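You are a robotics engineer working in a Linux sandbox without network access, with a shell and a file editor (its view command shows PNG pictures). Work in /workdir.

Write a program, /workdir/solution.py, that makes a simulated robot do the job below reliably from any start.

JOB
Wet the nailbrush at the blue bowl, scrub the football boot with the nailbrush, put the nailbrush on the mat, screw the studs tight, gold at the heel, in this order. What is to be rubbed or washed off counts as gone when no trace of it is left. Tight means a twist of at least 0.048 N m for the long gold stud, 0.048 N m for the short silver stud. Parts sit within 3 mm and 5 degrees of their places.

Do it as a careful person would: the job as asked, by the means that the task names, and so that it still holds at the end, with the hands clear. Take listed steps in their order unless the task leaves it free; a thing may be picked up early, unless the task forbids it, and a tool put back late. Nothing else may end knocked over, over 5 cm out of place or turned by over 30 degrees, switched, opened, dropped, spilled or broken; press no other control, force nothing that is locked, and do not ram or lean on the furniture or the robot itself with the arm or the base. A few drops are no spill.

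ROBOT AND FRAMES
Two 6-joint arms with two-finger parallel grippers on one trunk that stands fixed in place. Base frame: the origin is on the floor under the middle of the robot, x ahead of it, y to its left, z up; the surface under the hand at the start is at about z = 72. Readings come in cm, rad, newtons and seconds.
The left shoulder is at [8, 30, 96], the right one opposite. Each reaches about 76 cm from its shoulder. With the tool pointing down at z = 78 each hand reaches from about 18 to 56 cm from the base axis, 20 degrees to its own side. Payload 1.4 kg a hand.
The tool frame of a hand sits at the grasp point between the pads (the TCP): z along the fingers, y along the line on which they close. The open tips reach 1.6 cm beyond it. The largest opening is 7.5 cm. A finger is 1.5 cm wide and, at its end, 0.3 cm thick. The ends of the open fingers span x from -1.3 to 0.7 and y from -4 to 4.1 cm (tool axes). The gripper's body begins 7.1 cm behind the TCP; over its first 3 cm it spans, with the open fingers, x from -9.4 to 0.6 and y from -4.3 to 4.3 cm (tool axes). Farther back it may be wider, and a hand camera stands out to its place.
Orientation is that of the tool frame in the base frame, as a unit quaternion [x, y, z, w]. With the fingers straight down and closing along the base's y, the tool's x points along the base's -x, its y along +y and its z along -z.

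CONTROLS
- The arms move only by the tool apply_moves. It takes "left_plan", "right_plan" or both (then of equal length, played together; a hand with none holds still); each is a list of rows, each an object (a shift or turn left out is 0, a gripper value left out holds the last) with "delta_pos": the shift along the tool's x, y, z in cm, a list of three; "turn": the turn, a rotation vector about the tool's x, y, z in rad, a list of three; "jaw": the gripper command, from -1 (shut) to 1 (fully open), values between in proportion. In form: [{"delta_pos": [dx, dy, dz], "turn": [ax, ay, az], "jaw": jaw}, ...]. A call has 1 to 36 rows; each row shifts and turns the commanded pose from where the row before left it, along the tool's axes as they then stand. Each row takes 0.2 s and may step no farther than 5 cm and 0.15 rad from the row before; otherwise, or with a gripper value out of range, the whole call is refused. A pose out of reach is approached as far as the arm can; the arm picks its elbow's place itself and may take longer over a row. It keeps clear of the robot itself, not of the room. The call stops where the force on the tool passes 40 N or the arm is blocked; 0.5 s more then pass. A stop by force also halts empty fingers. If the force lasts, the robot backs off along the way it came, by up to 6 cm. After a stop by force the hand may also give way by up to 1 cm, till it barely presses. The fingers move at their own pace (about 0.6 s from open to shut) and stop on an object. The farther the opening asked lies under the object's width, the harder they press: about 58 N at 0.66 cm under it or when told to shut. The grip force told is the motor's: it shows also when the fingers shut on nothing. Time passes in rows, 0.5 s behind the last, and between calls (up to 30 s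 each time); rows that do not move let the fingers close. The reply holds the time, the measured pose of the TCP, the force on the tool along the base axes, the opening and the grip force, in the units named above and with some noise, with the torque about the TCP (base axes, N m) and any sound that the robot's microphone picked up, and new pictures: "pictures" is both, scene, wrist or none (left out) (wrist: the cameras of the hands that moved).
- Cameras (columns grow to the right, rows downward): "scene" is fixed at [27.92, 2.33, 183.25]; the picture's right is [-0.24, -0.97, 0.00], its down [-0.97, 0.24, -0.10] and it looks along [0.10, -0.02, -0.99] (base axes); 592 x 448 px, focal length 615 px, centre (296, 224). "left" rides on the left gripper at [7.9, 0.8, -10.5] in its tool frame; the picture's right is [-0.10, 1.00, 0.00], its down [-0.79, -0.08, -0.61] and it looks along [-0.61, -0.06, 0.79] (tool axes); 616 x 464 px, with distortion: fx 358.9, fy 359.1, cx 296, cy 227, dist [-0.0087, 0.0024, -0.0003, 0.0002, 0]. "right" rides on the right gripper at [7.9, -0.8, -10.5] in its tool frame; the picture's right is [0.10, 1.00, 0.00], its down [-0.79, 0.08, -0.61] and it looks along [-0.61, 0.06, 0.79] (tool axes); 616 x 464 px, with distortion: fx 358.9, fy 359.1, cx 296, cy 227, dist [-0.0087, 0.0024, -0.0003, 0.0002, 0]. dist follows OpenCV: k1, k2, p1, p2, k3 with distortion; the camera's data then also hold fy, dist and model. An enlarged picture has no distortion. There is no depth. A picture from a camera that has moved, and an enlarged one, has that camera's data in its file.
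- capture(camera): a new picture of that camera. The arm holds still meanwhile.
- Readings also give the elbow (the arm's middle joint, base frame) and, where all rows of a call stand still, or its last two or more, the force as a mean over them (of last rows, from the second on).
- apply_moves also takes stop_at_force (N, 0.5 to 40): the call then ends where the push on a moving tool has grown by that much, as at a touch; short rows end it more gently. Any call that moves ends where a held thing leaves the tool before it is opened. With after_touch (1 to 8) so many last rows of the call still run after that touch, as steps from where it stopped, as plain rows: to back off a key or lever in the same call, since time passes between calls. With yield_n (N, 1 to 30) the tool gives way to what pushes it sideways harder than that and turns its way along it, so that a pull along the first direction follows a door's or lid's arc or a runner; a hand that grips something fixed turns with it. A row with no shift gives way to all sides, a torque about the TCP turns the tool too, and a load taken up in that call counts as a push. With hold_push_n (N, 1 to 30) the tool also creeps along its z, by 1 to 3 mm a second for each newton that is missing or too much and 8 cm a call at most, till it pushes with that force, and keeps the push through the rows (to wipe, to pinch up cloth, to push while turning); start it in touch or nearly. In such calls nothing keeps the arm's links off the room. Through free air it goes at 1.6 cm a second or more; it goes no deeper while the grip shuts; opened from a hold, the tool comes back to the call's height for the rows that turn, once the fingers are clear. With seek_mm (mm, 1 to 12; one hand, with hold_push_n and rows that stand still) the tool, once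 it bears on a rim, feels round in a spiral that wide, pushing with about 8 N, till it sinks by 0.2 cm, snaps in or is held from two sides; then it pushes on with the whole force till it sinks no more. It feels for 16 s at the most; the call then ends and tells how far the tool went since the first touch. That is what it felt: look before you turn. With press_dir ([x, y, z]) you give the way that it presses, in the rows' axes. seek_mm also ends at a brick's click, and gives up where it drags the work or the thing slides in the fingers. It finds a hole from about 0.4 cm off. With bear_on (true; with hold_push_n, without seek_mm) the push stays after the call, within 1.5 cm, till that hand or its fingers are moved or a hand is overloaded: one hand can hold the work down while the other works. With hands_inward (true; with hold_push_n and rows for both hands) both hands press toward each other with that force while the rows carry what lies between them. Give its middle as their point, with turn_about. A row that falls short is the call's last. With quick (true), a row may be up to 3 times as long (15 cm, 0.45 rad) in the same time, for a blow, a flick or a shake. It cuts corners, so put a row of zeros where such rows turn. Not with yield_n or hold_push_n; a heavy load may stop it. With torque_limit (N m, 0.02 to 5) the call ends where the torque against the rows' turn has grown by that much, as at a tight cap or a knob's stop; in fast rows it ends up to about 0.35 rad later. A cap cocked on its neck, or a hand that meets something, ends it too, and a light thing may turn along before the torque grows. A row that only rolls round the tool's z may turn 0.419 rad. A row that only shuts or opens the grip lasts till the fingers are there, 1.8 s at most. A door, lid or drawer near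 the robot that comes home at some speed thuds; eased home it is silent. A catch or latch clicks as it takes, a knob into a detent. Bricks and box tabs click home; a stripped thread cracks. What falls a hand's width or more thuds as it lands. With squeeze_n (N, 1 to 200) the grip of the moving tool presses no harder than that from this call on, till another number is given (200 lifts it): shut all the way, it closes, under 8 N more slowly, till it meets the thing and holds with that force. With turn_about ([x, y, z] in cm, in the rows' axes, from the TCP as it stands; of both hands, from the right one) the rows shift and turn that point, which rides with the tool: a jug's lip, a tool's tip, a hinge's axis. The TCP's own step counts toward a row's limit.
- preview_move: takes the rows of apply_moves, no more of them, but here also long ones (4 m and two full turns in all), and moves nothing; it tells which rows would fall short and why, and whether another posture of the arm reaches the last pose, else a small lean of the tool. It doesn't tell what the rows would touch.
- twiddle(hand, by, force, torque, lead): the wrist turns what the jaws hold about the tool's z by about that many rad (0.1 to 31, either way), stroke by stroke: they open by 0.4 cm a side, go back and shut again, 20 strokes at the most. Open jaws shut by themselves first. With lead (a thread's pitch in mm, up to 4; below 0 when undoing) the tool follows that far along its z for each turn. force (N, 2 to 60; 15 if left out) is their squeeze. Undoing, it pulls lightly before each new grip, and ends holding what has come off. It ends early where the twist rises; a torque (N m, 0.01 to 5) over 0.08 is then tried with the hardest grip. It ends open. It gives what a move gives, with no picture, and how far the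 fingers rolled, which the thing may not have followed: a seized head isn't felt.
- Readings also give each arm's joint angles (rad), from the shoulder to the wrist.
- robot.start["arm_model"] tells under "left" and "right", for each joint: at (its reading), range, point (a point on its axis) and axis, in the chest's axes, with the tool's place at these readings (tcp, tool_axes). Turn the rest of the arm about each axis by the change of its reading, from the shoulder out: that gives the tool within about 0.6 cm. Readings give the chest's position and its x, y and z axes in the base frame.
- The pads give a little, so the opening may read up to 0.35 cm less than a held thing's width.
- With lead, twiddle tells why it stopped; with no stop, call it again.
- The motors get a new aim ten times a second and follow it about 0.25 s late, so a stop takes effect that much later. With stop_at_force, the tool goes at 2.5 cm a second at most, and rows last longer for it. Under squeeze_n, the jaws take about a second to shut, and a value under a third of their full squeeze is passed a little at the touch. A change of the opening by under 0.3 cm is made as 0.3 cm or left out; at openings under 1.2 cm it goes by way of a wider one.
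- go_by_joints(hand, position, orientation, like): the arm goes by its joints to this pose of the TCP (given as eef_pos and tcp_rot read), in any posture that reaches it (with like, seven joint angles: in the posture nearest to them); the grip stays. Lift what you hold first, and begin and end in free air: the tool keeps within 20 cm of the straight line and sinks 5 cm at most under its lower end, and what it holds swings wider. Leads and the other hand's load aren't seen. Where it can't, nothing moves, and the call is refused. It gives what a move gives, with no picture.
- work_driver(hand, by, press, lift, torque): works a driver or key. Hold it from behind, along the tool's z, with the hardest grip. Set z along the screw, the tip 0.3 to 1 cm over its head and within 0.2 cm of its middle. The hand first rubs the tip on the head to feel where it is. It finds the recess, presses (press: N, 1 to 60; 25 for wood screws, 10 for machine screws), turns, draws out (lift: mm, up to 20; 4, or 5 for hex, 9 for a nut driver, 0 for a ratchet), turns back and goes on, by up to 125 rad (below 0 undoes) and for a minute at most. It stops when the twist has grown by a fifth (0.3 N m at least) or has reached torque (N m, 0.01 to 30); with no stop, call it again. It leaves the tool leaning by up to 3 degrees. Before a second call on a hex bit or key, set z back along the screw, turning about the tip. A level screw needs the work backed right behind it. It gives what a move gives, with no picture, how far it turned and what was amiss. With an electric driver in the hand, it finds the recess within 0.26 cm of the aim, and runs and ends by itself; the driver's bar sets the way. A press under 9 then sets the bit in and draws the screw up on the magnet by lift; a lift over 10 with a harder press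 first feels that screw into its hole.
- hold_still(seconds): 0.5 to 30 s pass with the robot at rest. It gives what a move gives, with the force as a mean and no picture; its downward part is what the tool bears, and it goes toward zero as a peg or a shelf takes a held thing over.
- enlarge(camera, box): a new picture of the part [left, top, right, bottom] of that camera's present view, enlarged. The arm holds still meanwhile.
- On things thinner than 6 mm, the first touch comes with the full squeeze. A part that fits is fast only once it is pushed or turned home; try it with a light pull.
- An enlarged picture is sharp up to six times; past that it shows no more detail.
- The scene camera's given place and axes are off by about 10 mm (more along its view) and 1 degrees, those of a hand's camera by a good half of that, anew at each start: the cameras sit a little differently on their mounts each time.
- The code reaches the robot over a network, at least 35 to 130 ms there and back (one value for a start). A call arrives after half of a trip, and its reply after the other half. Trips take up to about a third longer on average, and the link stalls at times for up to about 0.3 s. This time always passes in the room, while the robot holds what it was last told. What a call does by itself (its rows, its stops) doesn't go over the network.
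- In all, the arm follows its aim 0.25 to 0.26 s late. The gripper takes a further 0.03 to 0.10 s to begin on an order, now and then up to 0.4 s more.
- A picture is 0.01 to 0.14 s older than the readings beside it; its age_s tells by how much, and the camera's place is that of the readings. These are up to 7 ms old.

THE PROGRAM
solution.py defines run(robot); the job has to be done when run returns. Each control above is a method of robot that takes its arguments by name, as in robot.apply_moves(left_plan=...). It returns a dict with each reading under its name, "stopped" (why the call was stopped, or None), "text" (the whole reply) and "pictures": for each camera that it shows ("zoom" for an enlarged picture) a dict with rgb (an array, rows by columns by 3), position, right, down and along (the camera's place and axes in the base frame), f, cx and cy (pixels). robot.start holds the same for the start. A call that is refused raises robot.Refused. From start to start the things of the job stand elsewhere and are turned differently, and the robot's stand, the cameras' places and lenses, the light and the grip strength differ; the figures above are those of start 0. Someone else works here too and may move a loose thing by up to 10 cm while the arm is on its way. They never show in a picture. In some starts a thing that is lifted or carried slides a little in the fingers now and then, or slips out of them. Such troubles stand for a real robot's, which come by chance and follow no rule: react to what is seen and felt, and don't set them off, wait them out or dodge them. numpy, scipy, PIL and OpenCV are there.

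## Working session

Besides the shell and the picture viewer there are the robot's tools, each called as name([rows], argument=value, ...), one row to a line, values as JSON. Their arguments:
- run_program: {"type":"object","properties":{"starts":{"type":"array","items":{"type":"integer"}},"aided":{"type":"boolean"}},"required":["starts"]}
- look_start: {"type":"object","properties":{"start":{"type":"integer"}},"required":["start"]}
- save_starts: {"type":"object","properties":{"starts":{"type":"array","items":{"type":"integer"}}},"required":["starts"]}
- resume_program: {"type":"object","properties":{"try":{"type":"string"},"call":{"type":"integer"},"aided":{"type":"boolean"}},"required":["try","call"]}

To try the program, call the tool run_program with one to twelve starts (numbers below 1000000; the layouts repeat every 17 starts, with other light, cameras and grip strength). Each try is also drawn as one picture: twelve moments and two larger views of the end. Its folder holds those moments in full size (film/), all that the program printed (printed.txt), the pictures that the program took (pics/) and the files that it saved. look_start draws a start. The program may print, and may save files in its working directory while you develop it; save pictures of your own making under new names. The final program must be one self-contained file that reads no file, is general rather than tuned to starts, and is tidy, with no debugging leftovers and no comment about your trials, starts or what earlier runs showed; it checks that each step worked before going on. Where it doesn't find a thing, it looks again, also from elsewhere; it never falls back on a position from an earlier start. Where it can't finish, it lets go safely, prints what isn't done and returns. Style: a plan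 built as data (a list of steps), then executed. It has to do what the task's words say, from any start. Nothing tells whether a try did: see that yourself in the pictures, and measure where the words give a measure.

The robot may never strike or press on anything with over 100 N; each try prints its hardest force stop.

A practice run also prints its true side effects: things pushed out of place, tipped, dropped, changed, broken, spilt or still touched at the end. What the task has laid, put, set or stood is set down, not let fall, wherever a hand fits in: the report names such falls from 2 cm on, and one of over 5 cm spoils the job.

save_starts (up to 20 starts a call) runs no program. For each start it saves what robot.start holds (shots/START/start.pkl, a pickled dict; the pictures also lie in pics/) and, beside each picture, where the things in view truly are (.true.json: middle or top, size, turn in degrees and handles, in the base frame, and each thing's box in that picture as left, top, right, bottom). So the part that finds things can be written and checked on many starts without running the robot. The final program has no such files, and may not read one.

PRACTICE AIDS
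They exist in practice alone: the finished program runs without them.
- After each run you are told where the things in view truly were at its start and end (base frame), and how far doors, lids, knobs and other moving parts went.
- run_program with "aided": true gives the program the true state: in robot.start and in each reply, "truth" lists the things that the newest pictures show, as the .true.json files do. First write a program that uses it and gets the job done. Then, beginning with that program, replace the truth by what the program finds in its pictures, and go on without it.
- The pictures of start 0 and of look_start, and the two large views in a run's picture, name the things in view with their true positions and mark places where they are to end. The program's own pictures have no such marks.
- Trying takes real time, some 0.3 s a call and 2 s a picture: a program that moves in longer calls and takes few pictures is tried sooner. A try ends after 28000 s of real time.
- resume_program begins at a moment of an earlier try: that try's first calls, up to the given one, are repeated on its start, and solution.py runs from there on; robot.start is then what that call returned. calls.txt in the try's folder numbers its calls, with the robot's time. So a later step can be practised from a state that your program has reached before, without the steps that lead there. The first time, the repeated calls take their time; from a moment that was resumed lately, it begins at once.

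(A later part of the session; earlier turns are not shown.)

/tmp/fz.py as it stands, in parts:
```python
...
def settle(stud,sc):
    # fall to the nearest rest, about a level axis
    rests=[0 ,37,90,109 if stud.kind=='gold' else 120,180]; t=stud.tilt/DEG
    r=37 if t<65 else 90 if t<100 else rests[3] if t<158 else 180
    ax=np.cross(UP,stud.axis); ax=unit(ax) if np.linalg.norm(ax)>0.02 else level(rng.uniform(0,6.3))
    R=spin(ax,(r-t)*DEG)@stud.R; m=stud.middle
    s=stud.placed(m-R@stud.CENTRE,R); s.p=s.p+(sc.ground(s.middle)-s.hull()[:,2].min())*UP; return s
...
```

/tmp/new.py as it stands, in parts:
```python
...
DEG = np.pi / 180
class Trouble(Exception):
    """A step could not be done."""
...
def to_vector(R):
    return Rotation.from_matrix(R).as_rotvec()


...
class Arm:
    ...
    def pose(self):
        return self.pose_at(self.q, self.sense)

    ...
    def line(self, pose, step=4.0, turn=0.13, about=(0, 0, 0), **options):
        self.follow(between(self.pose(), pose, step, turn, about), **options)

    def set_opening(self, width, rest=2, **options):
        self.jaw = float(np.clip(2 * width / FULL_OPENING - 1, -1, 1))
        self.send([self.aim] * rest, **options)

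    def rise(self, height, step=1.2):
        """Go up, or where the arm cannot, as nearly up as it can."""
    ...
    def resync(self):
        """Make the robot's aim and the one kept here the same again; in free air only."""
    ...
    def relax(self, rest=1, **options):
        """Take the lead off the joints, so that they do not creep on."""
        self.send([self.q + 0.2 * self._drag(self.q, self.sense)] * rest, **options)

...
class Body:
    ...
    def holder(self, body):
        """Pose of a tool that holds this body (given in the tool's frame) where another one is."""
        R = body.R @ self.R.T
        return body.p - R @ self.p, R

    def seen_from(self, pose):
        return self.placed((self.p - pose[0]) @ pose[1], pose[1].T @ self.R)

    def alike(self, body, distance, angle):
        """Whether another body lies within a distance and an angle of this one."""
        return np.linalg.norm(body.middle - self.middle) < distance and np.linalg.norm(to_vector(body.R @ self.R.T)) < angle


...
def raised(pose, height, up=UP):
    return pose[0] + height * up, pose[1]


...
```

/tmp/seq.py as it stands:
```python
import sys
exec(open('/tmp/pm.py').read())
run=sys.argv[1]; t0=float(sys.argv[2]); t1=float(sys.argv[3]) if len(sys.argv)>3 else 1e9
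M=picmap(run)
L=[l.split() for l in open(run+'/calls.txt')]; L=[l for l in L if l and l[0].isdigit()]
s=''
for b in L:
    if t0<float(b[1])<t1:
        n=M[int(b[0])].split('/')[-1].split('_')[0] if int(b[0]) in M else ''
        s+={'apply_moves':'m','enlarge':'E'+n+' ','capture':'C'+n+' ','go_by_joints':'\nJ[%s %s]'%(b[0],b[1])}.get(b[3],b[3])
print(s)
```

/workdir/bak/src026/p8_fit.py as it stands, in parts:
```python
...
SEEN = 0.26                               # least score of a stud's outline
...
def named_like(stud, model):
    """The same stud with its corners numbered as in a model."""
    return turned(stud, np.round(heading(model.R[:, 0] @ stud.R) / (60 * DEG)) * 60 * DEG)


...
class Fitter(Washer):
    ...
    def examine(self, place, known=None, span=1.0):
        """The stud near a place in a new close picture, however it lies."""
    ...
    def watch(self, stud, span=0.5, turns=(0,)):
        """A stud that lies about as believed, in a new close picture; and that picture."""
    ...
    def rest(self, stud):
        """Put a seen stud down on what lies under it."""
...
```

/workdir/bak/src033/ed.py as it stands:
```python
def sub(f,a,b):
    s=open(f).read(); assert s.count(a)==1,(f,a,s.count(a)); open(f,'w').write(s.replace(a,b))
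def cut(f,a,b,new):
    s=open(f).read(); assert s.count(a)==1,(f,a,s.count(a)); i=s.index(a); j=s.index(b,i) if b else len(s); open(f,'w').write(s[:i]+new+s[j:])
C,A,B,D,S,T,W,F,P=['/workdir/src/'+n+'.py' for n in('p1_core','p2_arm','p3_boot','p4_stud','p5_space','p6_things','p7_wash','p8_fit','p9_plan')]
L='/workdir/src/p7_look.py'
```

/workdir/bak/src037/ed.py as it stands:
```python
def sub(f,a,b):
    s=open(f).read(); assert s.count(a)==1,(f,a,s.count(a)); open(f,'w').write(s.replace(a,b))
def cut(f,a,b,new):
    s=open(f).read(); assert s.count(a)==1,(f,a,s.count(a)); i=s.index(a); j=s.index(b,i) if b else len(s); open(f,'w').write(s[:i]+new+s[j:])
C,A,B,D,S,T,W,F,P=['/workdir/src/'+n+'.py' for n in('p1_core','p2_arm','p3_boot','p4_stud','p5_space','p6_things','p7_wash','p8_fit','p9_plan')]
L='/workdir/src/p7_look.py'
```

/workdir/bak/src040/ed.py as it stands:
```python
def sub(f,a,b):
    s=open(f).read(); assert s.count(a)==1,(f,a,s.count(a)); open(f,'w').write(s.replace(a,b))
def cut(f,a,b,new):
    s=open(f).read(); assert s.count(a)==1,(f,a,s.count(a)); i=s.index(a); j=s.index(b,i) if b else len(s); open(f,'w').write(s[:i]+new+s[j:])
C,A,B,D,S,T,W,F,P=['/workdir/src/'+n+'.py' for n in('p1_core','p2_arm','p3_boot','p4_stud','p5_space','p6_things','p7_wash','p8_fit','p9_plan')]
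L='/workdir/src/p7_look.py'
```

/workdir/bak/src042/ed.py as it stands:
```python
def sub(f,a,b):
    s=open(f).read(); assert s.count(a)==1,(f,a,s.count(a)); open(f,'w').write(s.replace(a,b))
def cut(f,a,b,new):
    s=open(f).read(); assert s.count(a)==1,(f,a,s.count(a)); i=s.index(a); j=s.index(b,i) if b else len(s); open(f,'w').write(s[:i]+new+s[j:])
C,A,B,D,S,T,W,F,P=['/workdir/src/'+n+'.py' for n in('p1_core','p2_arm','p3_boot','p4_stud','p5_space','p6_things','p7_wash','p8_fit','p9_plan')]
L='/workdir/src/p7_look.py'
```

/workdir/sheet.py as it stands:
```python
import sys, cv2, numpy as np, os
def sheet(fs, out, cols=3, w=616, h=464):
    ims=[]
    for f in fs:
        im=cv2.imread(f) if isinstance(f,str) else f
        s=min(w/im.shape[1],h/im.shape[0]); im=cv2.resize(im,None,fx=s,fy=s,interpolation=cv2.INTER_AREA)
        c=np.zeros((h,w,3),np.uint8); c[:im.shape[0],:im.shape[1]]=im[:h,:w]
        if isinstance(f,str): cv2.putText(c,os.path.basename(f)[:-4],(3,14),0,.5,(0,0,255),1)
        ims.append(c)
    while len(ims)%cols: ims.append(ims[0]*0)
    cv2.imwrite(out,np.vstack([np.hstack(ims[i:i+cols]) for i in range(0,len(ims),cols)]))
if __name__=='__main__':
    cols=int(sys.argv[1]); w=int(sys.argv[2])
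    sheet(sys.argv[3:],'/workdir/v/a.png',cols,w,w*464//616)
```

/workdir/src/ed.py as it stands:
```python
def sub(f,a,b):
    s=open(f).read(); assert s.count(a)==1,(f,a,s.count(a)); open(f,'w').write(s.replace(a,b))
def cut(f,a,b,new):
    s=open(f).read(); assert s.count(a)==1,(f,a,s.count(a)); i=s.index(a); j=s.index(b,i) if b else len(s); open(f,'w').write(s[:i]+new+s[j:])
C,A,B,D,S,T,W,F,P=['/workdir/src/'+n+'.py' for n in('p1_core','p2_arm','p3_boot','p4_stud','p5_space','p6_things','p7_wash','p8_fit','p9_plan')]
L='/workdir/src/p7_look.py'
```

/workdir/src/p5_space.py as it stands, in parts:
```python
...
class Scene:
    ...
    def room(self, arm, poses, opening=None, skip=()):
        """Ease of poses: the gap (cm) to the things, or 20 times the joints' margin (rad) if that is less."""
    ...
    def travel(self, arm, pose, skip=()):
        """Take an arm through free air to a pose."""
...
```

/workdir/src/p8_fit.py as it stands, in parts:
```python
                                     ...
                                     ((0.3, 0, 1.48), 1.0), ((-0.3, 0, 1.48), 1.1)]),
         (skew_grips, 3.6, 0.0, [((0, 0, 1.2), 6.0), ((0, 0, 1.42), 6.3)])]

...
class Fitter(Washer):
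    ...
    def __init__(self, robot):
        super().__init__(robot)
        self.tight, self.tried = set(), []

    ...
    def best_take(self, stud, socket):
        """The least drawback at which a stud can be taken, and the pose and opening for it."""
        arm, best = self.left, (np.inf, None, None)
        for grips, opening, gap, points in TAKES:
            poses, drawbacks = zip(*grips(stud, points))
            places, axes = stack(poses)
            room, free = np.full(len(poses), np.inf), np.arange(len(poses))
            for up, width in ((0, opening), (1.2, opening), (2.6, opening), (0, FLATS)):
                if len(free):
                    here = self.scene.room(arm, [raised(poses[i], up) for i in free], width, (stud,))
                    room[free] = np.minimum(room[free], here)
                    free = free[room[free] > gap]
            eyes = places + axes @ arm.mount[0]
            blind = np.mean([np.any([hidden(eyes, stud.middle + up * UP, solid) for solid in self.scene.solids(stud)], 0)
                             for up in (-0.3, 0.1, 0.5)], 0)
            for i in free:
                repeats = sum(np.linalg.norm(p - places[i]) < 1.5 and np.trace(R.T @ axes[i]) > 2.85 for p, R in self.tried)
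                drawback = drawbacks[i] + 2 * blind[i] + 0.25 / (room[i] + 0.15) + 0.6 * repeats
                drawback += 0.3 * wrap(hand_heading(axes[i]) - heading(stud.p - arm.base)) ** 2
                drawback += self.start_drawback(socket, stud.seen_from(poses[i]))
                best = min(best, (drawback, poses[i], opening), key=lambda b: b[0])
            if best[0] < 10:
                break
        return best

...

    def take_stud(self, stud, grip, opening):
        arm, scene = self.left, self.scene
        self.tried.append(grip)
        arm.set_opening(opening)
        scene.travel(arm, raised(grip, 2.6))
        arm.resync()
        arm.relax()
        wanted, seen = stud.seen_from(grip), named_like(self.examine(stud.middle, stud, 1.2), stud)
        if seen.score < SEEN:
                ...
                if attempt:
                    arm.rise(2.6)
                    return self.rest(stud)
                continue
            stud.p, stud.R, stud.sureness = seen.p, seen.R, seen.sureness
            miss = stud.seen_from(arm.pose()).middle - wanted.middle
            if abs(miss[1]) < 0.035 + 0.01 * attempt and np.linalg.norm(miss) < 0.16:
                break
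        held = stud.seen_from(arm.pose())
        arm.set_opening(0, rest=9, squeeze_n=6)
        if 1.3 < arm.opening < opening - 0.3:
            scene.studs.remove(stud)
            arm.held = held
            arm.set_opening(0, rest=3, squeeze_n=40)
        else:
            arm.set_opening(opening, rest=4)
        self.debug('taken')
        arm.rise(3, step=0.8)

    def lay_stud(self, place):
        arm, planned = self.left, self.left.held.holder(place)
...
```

```bash
cd /workdir; cat > /tmp/e3.py <<'EOF'
exec(open('/workdir/src/ed.py').read())
cut(F,'    def take_stud(self, stud, grip, opening):','        held = stud.seen_from(arm.pose())\n        arm.set_opening(0, rest=9','''    def close_in(self, stud, wanted, blind):
        """Lead the open jaws round a stud by sight, or if `blind` allows, by its last place; whether they are there."""
        arm = self.left
        arm.line(raised(wanted.holder(stud), 1.9), step=0.7)
        arm.settle(raised(wanted.holder(stud), 1.9), wanted.middle, (0.3, 0.12, 0.4), arm.pose()[1], tries=2)
        arm.line(raised(wanted.holder(stud), 0.2), step=0.7)
        for attempt in range(6):
            arm.settle(wanted.holder(stud), wanted.middle, (0.12, 0.025, 0.12), arm.pose()[1], tries=3)
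            arm.relax()
            seen = self.watch(stud)[0]
            if seen.score < SEEN or np.linalg.norm(to_vector(seen.R @ stud.R.T)) > 14 * DEG:
                if attempt:
                    self.unseen += [stud.middle] * (seen.score < SEEN)
                    return blind and seen.score < SEEN
                continue
            stud.p, stud.R, stud.sureness = seen.p, seen.R, seen.sureness
            miss = stud.seen_from(arm.pose()).middle - wanted.middle
            if abs(miss[1]) < 0.035 + 0.01 * attempt and np.linalg.norm(miss) < 0.16:
                break
        return True

    def take_stud(self, stud, grip, opening):
        """Take a stud; unseen only if it was lost from the camera's sight in that place before, and still lies there."""
        arm, scene = self.left, self.scene
        blind = any(np.linalg.norm(stud.middle - place) < 1 for place in self.unseen)
        self.tried.append(grip)
        arm.set_opening(opening)
        scene.travel(arm, raised(grip, 2.6))
        arm.resync()
        arm.relax()
        wanted, seen = stud.seen_from(grip), named_like(self.examine(stud.middle, stud, 1.2), stud)
        if seen.score > SEEN:
            same = stud.alike(seen, 1.0, 10 * DEG)
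            stud.p, stud.R, stud.sureness = seen.p, seen.R, 0.0
            if not same or scene.room(arm, [raised(wanted.holder(stud), 0.6)], opening, (stud,))[0] < -0.6:
                return self.rest(stud)
        elif not blind:
            self.unseen.append(stud.middle)
            scene.searched = False
            raise Trouble("the stud does not show where it was")
        if not self.close_in(stud, wanted, blind):
            arm.rise(2.6)
            return self.rest(stud)
''')
sub(F,'''        else:
            arm.set_opening(opening, rest=4)
        self.debug('taken')
''','''        else:
            arm.set_opening(opening, rest=4)
            scene.searched = not blind
        self.debug('taken')
''')
sub(F,'self.tight, self.tried = set(), []','self.tight, self.tried, self.unseen = set(), [], []')
sub(F,'''         (skew_grips, 3.6, 0.0, [((0, 0, 1.2), 6.0), ((0, 0, 1.42), 6.3)])]''','''         (skew_grips, 3.6, 0.0, [((0, 0, 1.2), 6.0), ((0, 0, 1.42), 6.3)]),
         (skew_grips, 3.2, -0.35, [((0, 0, 1.2), 9.0), ((0, 0, 1.42), 9.3)])]''')
sub(F,'''                drawback = drawbacks[i] + 2 * blind[i] + 0.25 / (room[i] + 0.15) + 0.6 * repeats
''','''                drawback = drawbacks[i] + 2 * blind[i] + 0.6 * repeats
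                drawback += 0.25 / (room[i] + 0.15) if room[i] > -0.1 else 4 - 10 * room[i]
''')
EOF
python3 /tmp/e3.py; sed -n '/def close_in/,/def lay_stud/p' src/p8_fit.py; python3 /tmp/seq.py runs/042_start190 0 700 | tr '\n' ' ' | cut -c1-1500
```

```text
    def close_in(self, stud, wanted, blind):
        """Lead the open jaws round a stud by sight, or if `blind` allows, by its last place; whether they are there."""
        arm = self.left
        arm.line(raised(wanted.holder(stud), 1.9), step=0.7)
        arm.settle(raised(wanted.holder(stud), 1.9), wanted.middle, (0.3, 0.12, 0.4), arm.pose()[1], tries=2)
        arm.line(raised(wanted.holder(stud), 0.2), step=0.7)
        for attempt in range(6):
            arm.settle(wanted.holder(stud), wanted.middle, (0.12, 0.025, 0.12), arm.pose()[1], tries=3)
            arm.relax()
            seen = self.watch(stud)[0]
            if seen.score < SEEN or np.linalg.norm(to_vector(seen.R @ stud.R.T)) > 14 * DEG:
                if attempt:
                    self.unseen += [stud.middle] * (seen.score < SEEN)
                    return blind and seen.score < SEEN
                continue
            stud.p, stud.R, stud.sureness = seen.p, seen.R, seen.sureness
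            miss = stud.seen_from(arm.pose()).middle - wanted.middle
            if abs(miss[1]) < 0.035 + 0.01 * attempt and np.linalg.norm(miss) < 0.16:
                break
        return True

    def take_stud(self, stud, grip, opening):
        """Take a stud; unseen only if it was lost from the camera's sight in that place before, and still lies there."""
        arm, scene = self.left, self.scene
        blind = any(np.linalg.norm(stud.middle - place) < 1 for place in self.unseen)
        self.tried.append(grip)
        arm.set_opening(opening)
        scene.travel(arm, raised(grip, 2.6))
        arm.resync()
        arm.relax()
        wanted, seen = stud.seen_from(grip), named_like(self.examine(stud.middle, stud, 1.2), stud)
        if seen.score > SEEN:
            same = stud.alike(seen, 1.0, 10 * DEG)
            stud.p, stud.R, stud.sureness = seen.p, seen.R, 0.0
            if not same or scene.room(arm, [raised(wanted.holder(stud), 0.6)], opening, (stud,))[0] < -0.6:
                return self.rest(stud)
        elif not blind:
            self.unseen.append(stud.middle)
            scene.searched = False
            raise Trouble("the stud does not show where it was")
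        if not self.close_in(stud, wanted, blind):
            arm.rise(2.6)
            return self.rest(stud)
        held = stud.seen_from(arm.pose())
        arm.set_opening(0, rest=9, squeeze_n=6)
        if 1.3 < arm.opening < opening - 0.3:
            scene.studs.remove(stud)
            arm.held = held
            arm.set_opening(0, rest=3, squeeze_n=40)
        else:
            arm.set_opening(opening, rest=4)
            scene.searched = not blind
        self.debug('taken')
        arm.rise(3, step=0.8)

    def lay_stud(self, place):
m J[2 2.2]m J[4 4.4]C005 mmC009 mC012 E013 mC016 E017 mC019 E020 mC023 mmC028 E029 mC031 E032 mC035 E036 mC038 mC041 mC043 mmC047 mC050 mmC054 mC056 mC058 mmC062 C063 mC065 mC068 mmmmC074 C075 mC078 mmmmmmmmC089 mC092 mmC095 mC097 mC100 mmC103 C104 mC106  J[88 144.7]mmmmmmC117 mE119 mE121 mE124 mE126 C127 mC129  J[107 202.5]mmmmmmC140 C141 mC143 mC145 mmmmmmmC154 mC156 mC159 mC161 E162 mC164 E165 mC168 mC170 E171 mC173 mC175 mmC178 E179 E180 E181 E183 E184 E185 mE187 mC189 E190 mE192 mm J[165 324.7]mE198 mmmmmmE205 mmE208 mmmE213 m J[183 347.6]mE217 E218 mmmE222 mmmmE227 mmmE232 mmmm J[204 376.9]E238 mmmE242 mmmmmmmmmmmmmmmE260 mmmmmE267 mmmmmmmmmmE279 mmmmmmmmmmE291 mmmmmmmmmmE303 mmmmmmmmmmE315 mmmmmE322 mmmmmmmmmmmmmmmE339 mmmmmmmmmmE351 mmmmmmmmmm J[319 659.1]m J[321 665.1]E366 mmmE370 mmmmmE376 mmmmm J[338 689.4]m J[340 693.0]E385 mmmE389 m 
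```

```bash
cd /workdir; cat > /tmp/e4.py <<'EOF'
exec(open('/workdir/src/ed.py').read())
sub(F,"self.unseen += [stud.middle] * (seen.score < SEEN)","self.unseen.append(stud.middle)")
EOF
python3 /tmp/e4.py; P=runs/042_start190/pics; python3 sheet.py 4 400 $P/012_left.png $P/056_right.png $P/145_left.png $P/178_left.png $P/{179,180,181,183,184,185,190,192}_zoom.png || ls $P | head -120 | grep png | tr '\n' ' '
```

```text
(no output)
```

View /workdir/v/a.png

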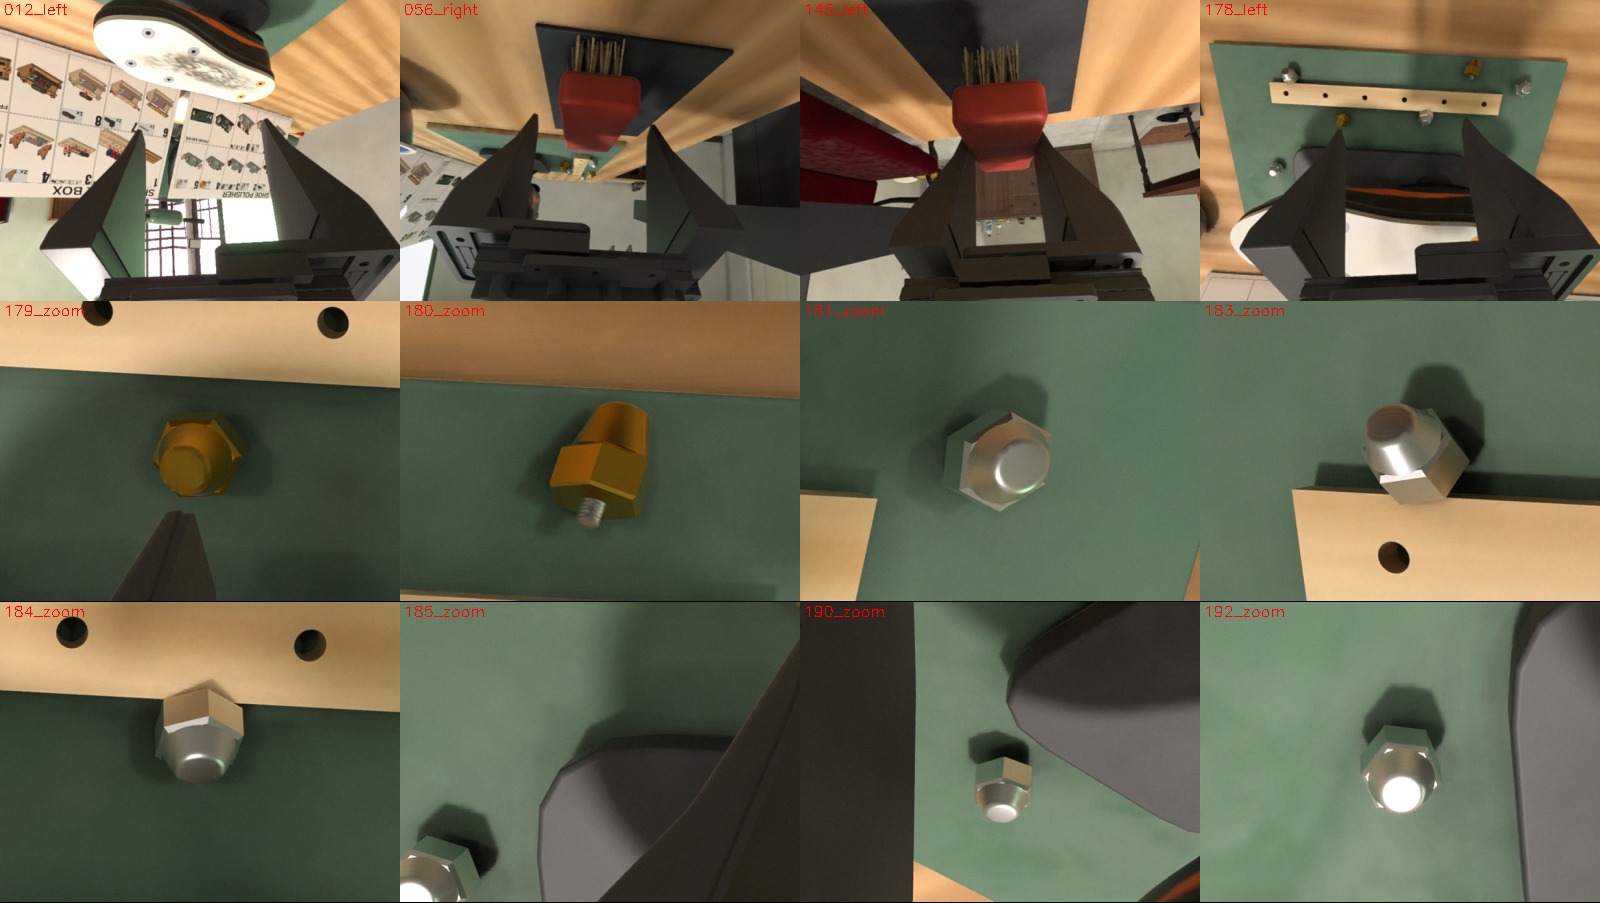

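```bash
cd /workdir; python3 /tmp/seq.py runs/042_start190 690 1300 | cut -c1-200; grep -n "def spy_all" -A32 src/exp.py | cut -c1-200; sed -n '/def sight/,/^def \|^class /p' src/p3_boot.py | head -60
```

```text
m
J[340 693.0]E385 mmmE389 mmmmmmm
J[353 717.0]mE400 mmmmmE406 mmmmE411 mmm
J[370 733.1]mE417 mm
J[375 744.2]mE423 mmmmmmmmE432 mmmmE437 mmmmE442 mmmmE447 mmmmE452 mmmmE457 mmmE461 m
J[417 790.5]mE466 E467 mmmE471 mmmmE476 mmmE480 mmmm
J[438 818.8]E486 mmmE490 mmmmmmmmmmmmmmmmmmmmE513 mmmmmmmmmmmmmmmmmmmmE535 mmmmmE541 mmmmmmmmmmmmmmm
J[507 985.0]m
J[509 987.0]E561 mmmE565 mmmmmE571 mmmmmmmmmmmmmmmmmmmmE593 mmmmmmmmmm
J[552 1082.0]m
J[554 1087.6]E608 mmmE612 mmmmmE618 mmmmm
J[571 1111.7]m
J[573 1115.4]E627 mmmE631 mmmmmmm
J[586 1137.0]mE641 mmmmmmE649 mmmmE654 mmmE658 mE660 mmmmmmm
J[614 1176.0]mE670 mm
J[619 1181.7]mE675 mmmmE680 mmmmE685 mmmmE690 mmmE694 m
J[642 1208.9]mE699 E700 mmmE704 mmmmmE710 mmmE714 mmmm
J[664 1238.0]E720 mmmE724 mmmmmmmmmmmmmmmmmmm
205:def spy_all(robot,J):
206-    import traceback
207-    tap(robot); spy_travel(J); spy_studs(J); spy_large(J)
208-    trace(J,'locate','find_brush','pass_brush','take_brush','set_brush','scrub_round')
209-    def mud_left(arm,real=J.mud_left):
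210-        m=real(arm); log('   MUD %.2f'%m); return m
211-    J.mud_left=mud_left
212-    def attempt(step,real=J.attempt):
213-        def action(*a):
214-            try: return step.action(*a)
215-            except Exception as e:
216-                log('TROUBLE' if isinstance(e,Trouble) else 'BUG',repr(e)[:150],['%s:%d'%(f.name,f.lineno) for f in traceback.extract_tb(e.__traceback__) if 'exp' not in f.filename and '<str' not 
217-        n=TR.get('n'); ok=real(step._replace(action=action))
218-        if TR.get('n')!=n:
219-            TR['k']=TR.get('k',0)+1; log('DONE' if ok else 'FAILED',step.goal,'t',TR['clock'],'cpu %.0f'%time.process_time()); freeze(J,'state%02d.pkl'%TR['k'])
220-        if 'calib' in step.goal and robot.start.get('truth'):
221-            b=near(robot.start['truth'],0,'boot')
222-            if b: TR['off']=np.array([*b['centre'][:2],86.4])-J.scene.boot.p; log('off',-TR['off'])
223-        return ok
224-    J.attempt=attempt
225-import builtins; _print=builtins.print
226-def print(*a):
227-    log('PRINT',*a)
228-    if str(a[0]).startswith(('Not done','The job','EXC')): _print(str(a[0])[:100])
229-DROPS=[((-13,-34,TABLE),90,7),((-13,-34,TABLE),165,13),('bowl',90,12),('bowl',165,16),('rim',0,12),((-17,-10,BOARD),90,9),
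230-       ((-17,-8,BOARD),165,14),((0,-5,0),90,6),((-5,-6,0),25,6),((8,-19,BOARD),60,10),((-8,-24,TABLE),-90,8),((-12,-8,RACK),0,9)]
231-def drop_case(J,case):
232-    arm,sc=J.right,J.scene
233-    J.locate(arm,'bowl'); J.hold_brush(arm,'dip'); J.park(J.left)
234-    where,roll,h=DROPS[case]
235-    p=sc.bowl.p-5*UP+(where=='rim')*np.array([-4.,0,0]) if isinstance(where,str) else sc.boot.world(where)
236-    for up in (0,2,4,7,10):
237-        B=[Brush(p+(h+up)*UP,spin(UP,y*DEG)@spin((0,1,0),t*DEG)@spin((1,0,0),s*roll*DEG)) for y in range(-180,180,15) for t in (0,15,30) for s in (1,-1)]
    def sight(self, arm, view):
        """Note the sockets and rack holes in a wrist picture as landmarks for the arm's calibration."""
        spots = dark_spots(view, view.scale(self.p))
        if len(spots) < 4:
            return False
        slopes, sockets = view.slopes(spots), self.sockets
        marks = np.vstack([sockets, self.holes])
        guess, fine = copy.copy(view), view.focal[0] / arm.lens.focal[0]
        if len(arm.sightings) < 3:
            size = np.linalg.norm(self.p - view.p)
            near = np.argsort(np.linalg.norm(spots - view.pixels(self.p), axis=1))[:16]
            pairs = match_pattern(view.slopes(view.pixels(sockets)) * size, slopes[near] * size,
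                                  lambda factor, shift: abs(factor - 1) < 0.22 and abs(shift) < 7)
            if pairs is None or (pairs >= 0).sum() < 5:
                return False
            (guess.p, guess.R), miss = camera_fit(view, sockets[pairs >= 0], slopes[near][pairs[pairs >= 0]])
            if miss > 1.0 * fine:
                return False
        gaps = np.linalg.norm(guess.pixels(marks)[:, None] - spots, axis=2)
        used = np.nonzero(gaps.min(1) < 13 * fine)[0]
        while len(used) >= 4:
            seen = slopes[gaps.argmin(1)[used]]
            (guess.p, guess.R), miss = camera_fit(view, marks[used], seen)
            if miss < 0.7 * fine:
                arm.sightings.append((arm.q, arm.sense, marks[used], seen, 0.15 / arm.lens.focal[0]))
                return True
            used = np.delete(used, np.linalg.norm(guess.slopes(guess.pixels(marks[used])) - seen, axis=1).argmax())
        return False
```

```bash
cd /workdir; P=runs/042_start190/pics; python3 sheet.py 4 400 $P/{400,406,411,417,423,641,658,660,670,675,690,694}_zoom.png; sed -n '350,377p' runs/042_start190/calls.txt | tr '\n' ';'
```

```text
350 707.4 s apply_moves;351 708.8 s apply_moves;352 716.2 s apply_moves;353 717.0 s go_by_joints;354 717.8 s apply_moves;355 717.8 s enlarge;356 719.6 s apply_moves;357 720.8 s apply_moves;358 722.2 s apply_moves;359 723.2 s apply_moves;360 724.0 s apply_moves;361 724.1 s enlarge;362 725.3 s apply_moves;363 726.3 s apply_moves;364 727.3 s apply_moves;365 728.1 s apply_moves;366 728.2 s enlarge;367 729.9 s apply_moves;368 731.1 s apply_moves;369 732.3 s apply_moves;370 733.1 s go_by_joints;371 733.9 s apply_moves;372 734.0 s enlarge;373 736.2 s apply_moves;374 743.4 s apply_moves;375 744.2 s go_by_joints;376 745.0 s apply_moves;377 745.2 s enlarge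;
```

View /workdir/v/a.png

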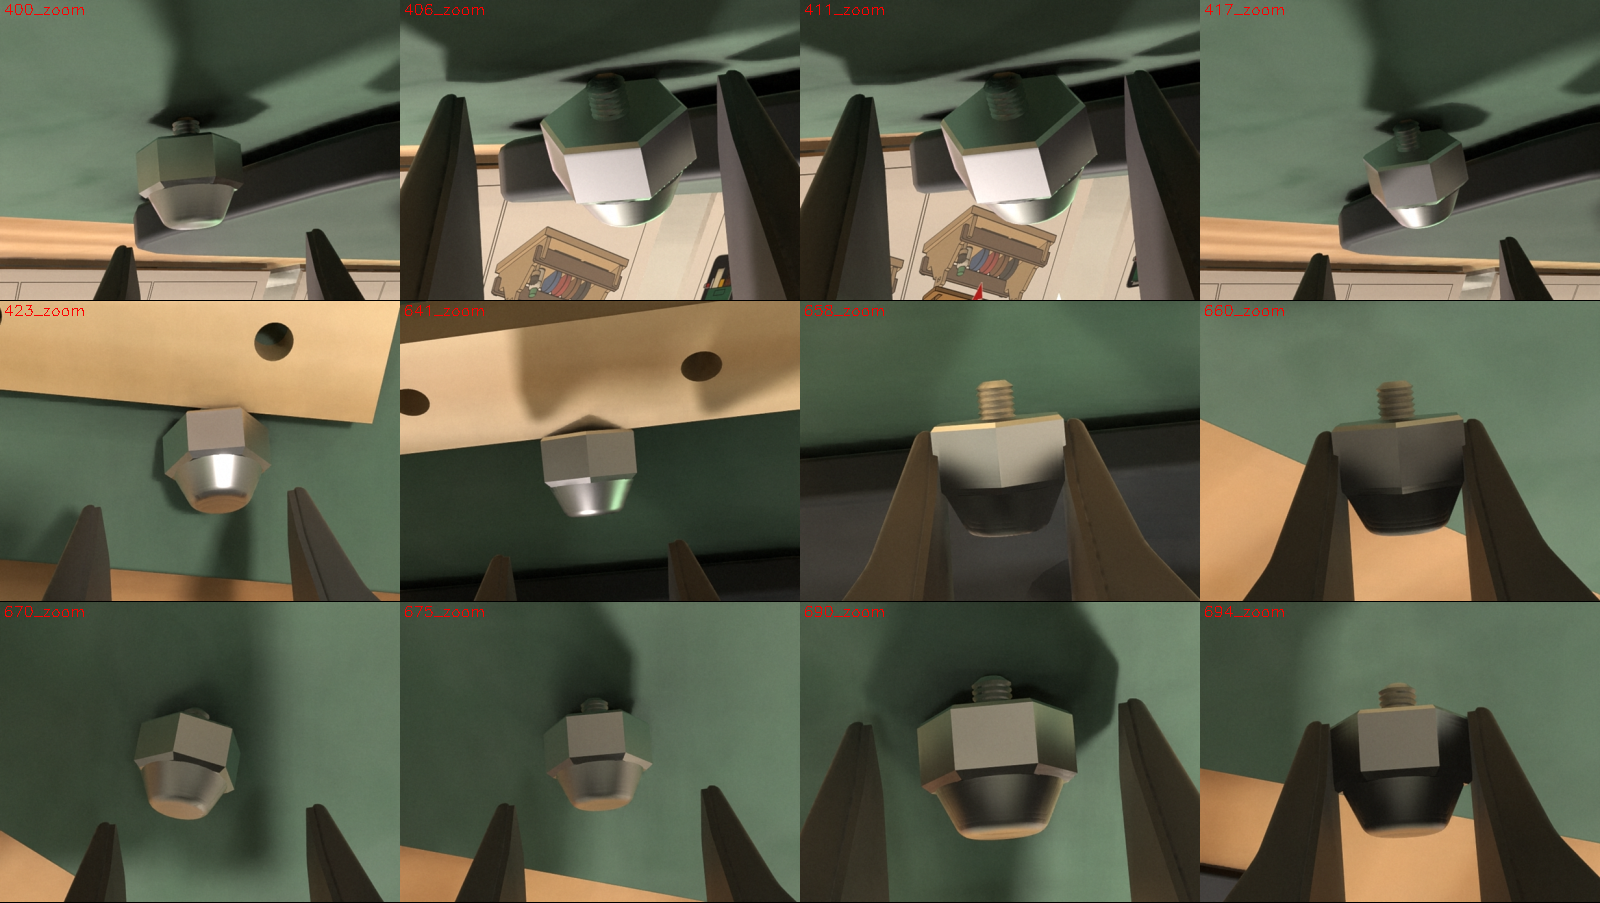

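```bash
cd /workdir; ls; cmp solution.py bak/solution_042.py && echo same; diff -r src bak/src042 | head -200
```

```text
bak
build.py
full.py
layouts.pkl
lg.sh
lint.py
pics
runs
sheet.py
shots
solution.py
src
start0
studR.pkl
v
same
diff -r src/p8_fit.py bak/src042/p8_fit.py
64,65c64
<          (skew_grips, 3.6, 0.0, [((0, 0, 1.2), 6.0), ((0, 0, 1.42), 6.3)]),
<          (skew_grips, 3.2, -0.35, [((0, 0, 1.2), 9.0), ((0, 0, 1.42), 9.3)])]
---
>          (skew_grips, 3.6, 0.0, [((0, 0, 1.2), 6.0), ((0, 0, 1.42), 6.3)])]
82c81
<         self.tight, self.tried, self.unseen = set(), [], []
---
>         self.tight, self.tried = set(), []
138,139c137
<                 drawback = drawbacks[i] + 2 * blind[i] + 0.6 * repeats
<                 drawback += 0.25 / (room[i] + 0.15) if room[i] > -0.1 else 4 - 10 * room[i]
---
>                 drawback = drawbacks[i] + 2 * blind[i] + 0.25 / (room[i] + 0.15) + 0.6 * repeats
187,189c185,199
<     def close_in(self, stud, wanted, blind):
<         """Lead the open jaws round a stud by sight, or if `blind` allows, by its last place; whether they are there."""
<         arm = self.left
---
>     def take_stud(self, stud, grip, opening):
>         arm, scene = self.left, self.scene
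>         self.tried.append(grip)
>         arm.set_opening(opening)
>         scene.travel(arm, raised(grip, 2.6))
>         arm.resync()
>         arm.relax()
>         wanted, seen = stud.seen_from(grip), named_like(self.examine(stud.middle, stud, 1.2), stud)
>         if seen.score < SEEN:
>             scene.searched = False
>             raise Trouble("the stud is not where it was")
>         same = stud.alike(seen, 1.0, 10 * DEG)
>         stud.p, stud.R, stud.sureness = seen.p, seen.R, 0.0
>         if not same or scene.room(arm, [raised(wanted.holder(stud), 0.6)], opening, (stud,))[0] < -0.6:
>             return self.rest(stud)
199,200c209,210
<                     self.unseen.append(stud.middle)
<                     return blind and seen.score < SEEN
---
>                     arm.rise(2.6)
>                     return self.rest(stud)
206,229d215
<         return True
< 
<     def take_stud(self, stud, grip, opening):
<         """Take a stud; unseen only if it was lost from the camera's sight in that place before, and still lies there."""
<         arm, scene = self.left, self.scene
<         blind = any(np.linalg.norm(stud.middle - place) < 1 for place in self.unseen)
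<         self.tried.append(grip)
<         arm.set_opening(opening)
<         scene.travel(arm, raised(grip, 2.6))
<         arm.resync()
<         arm.relax()
<         wanted, seen = stud.seen_from(grip), named_like(self.examine(stud.middle, stud, 1.2), stud)
<         if seen.score > SEEN:
<             same = stud.alike(seen, 1.0, 10 * DEG)
<             stud.p, stud.R, stud.sureness = seen.p, seen.R, 0.0
<             if not same or scene.room(arm, [raised(wanted.holder(stud), 0.6)], opening, (stud,))[0] < -0.6:
<                 return self.rest(stud)
<         elif not blind:
<             self.unseen.append(stud.middle)
<             scene.searched = False
<             raise Trouble("the stud does not show where it was")
<         if not self.close_in(stud, wanted, blind):
<             arm.rise(2.6)
<             return self.rest(stud)
238d223
<             scene.searched = not blind
```

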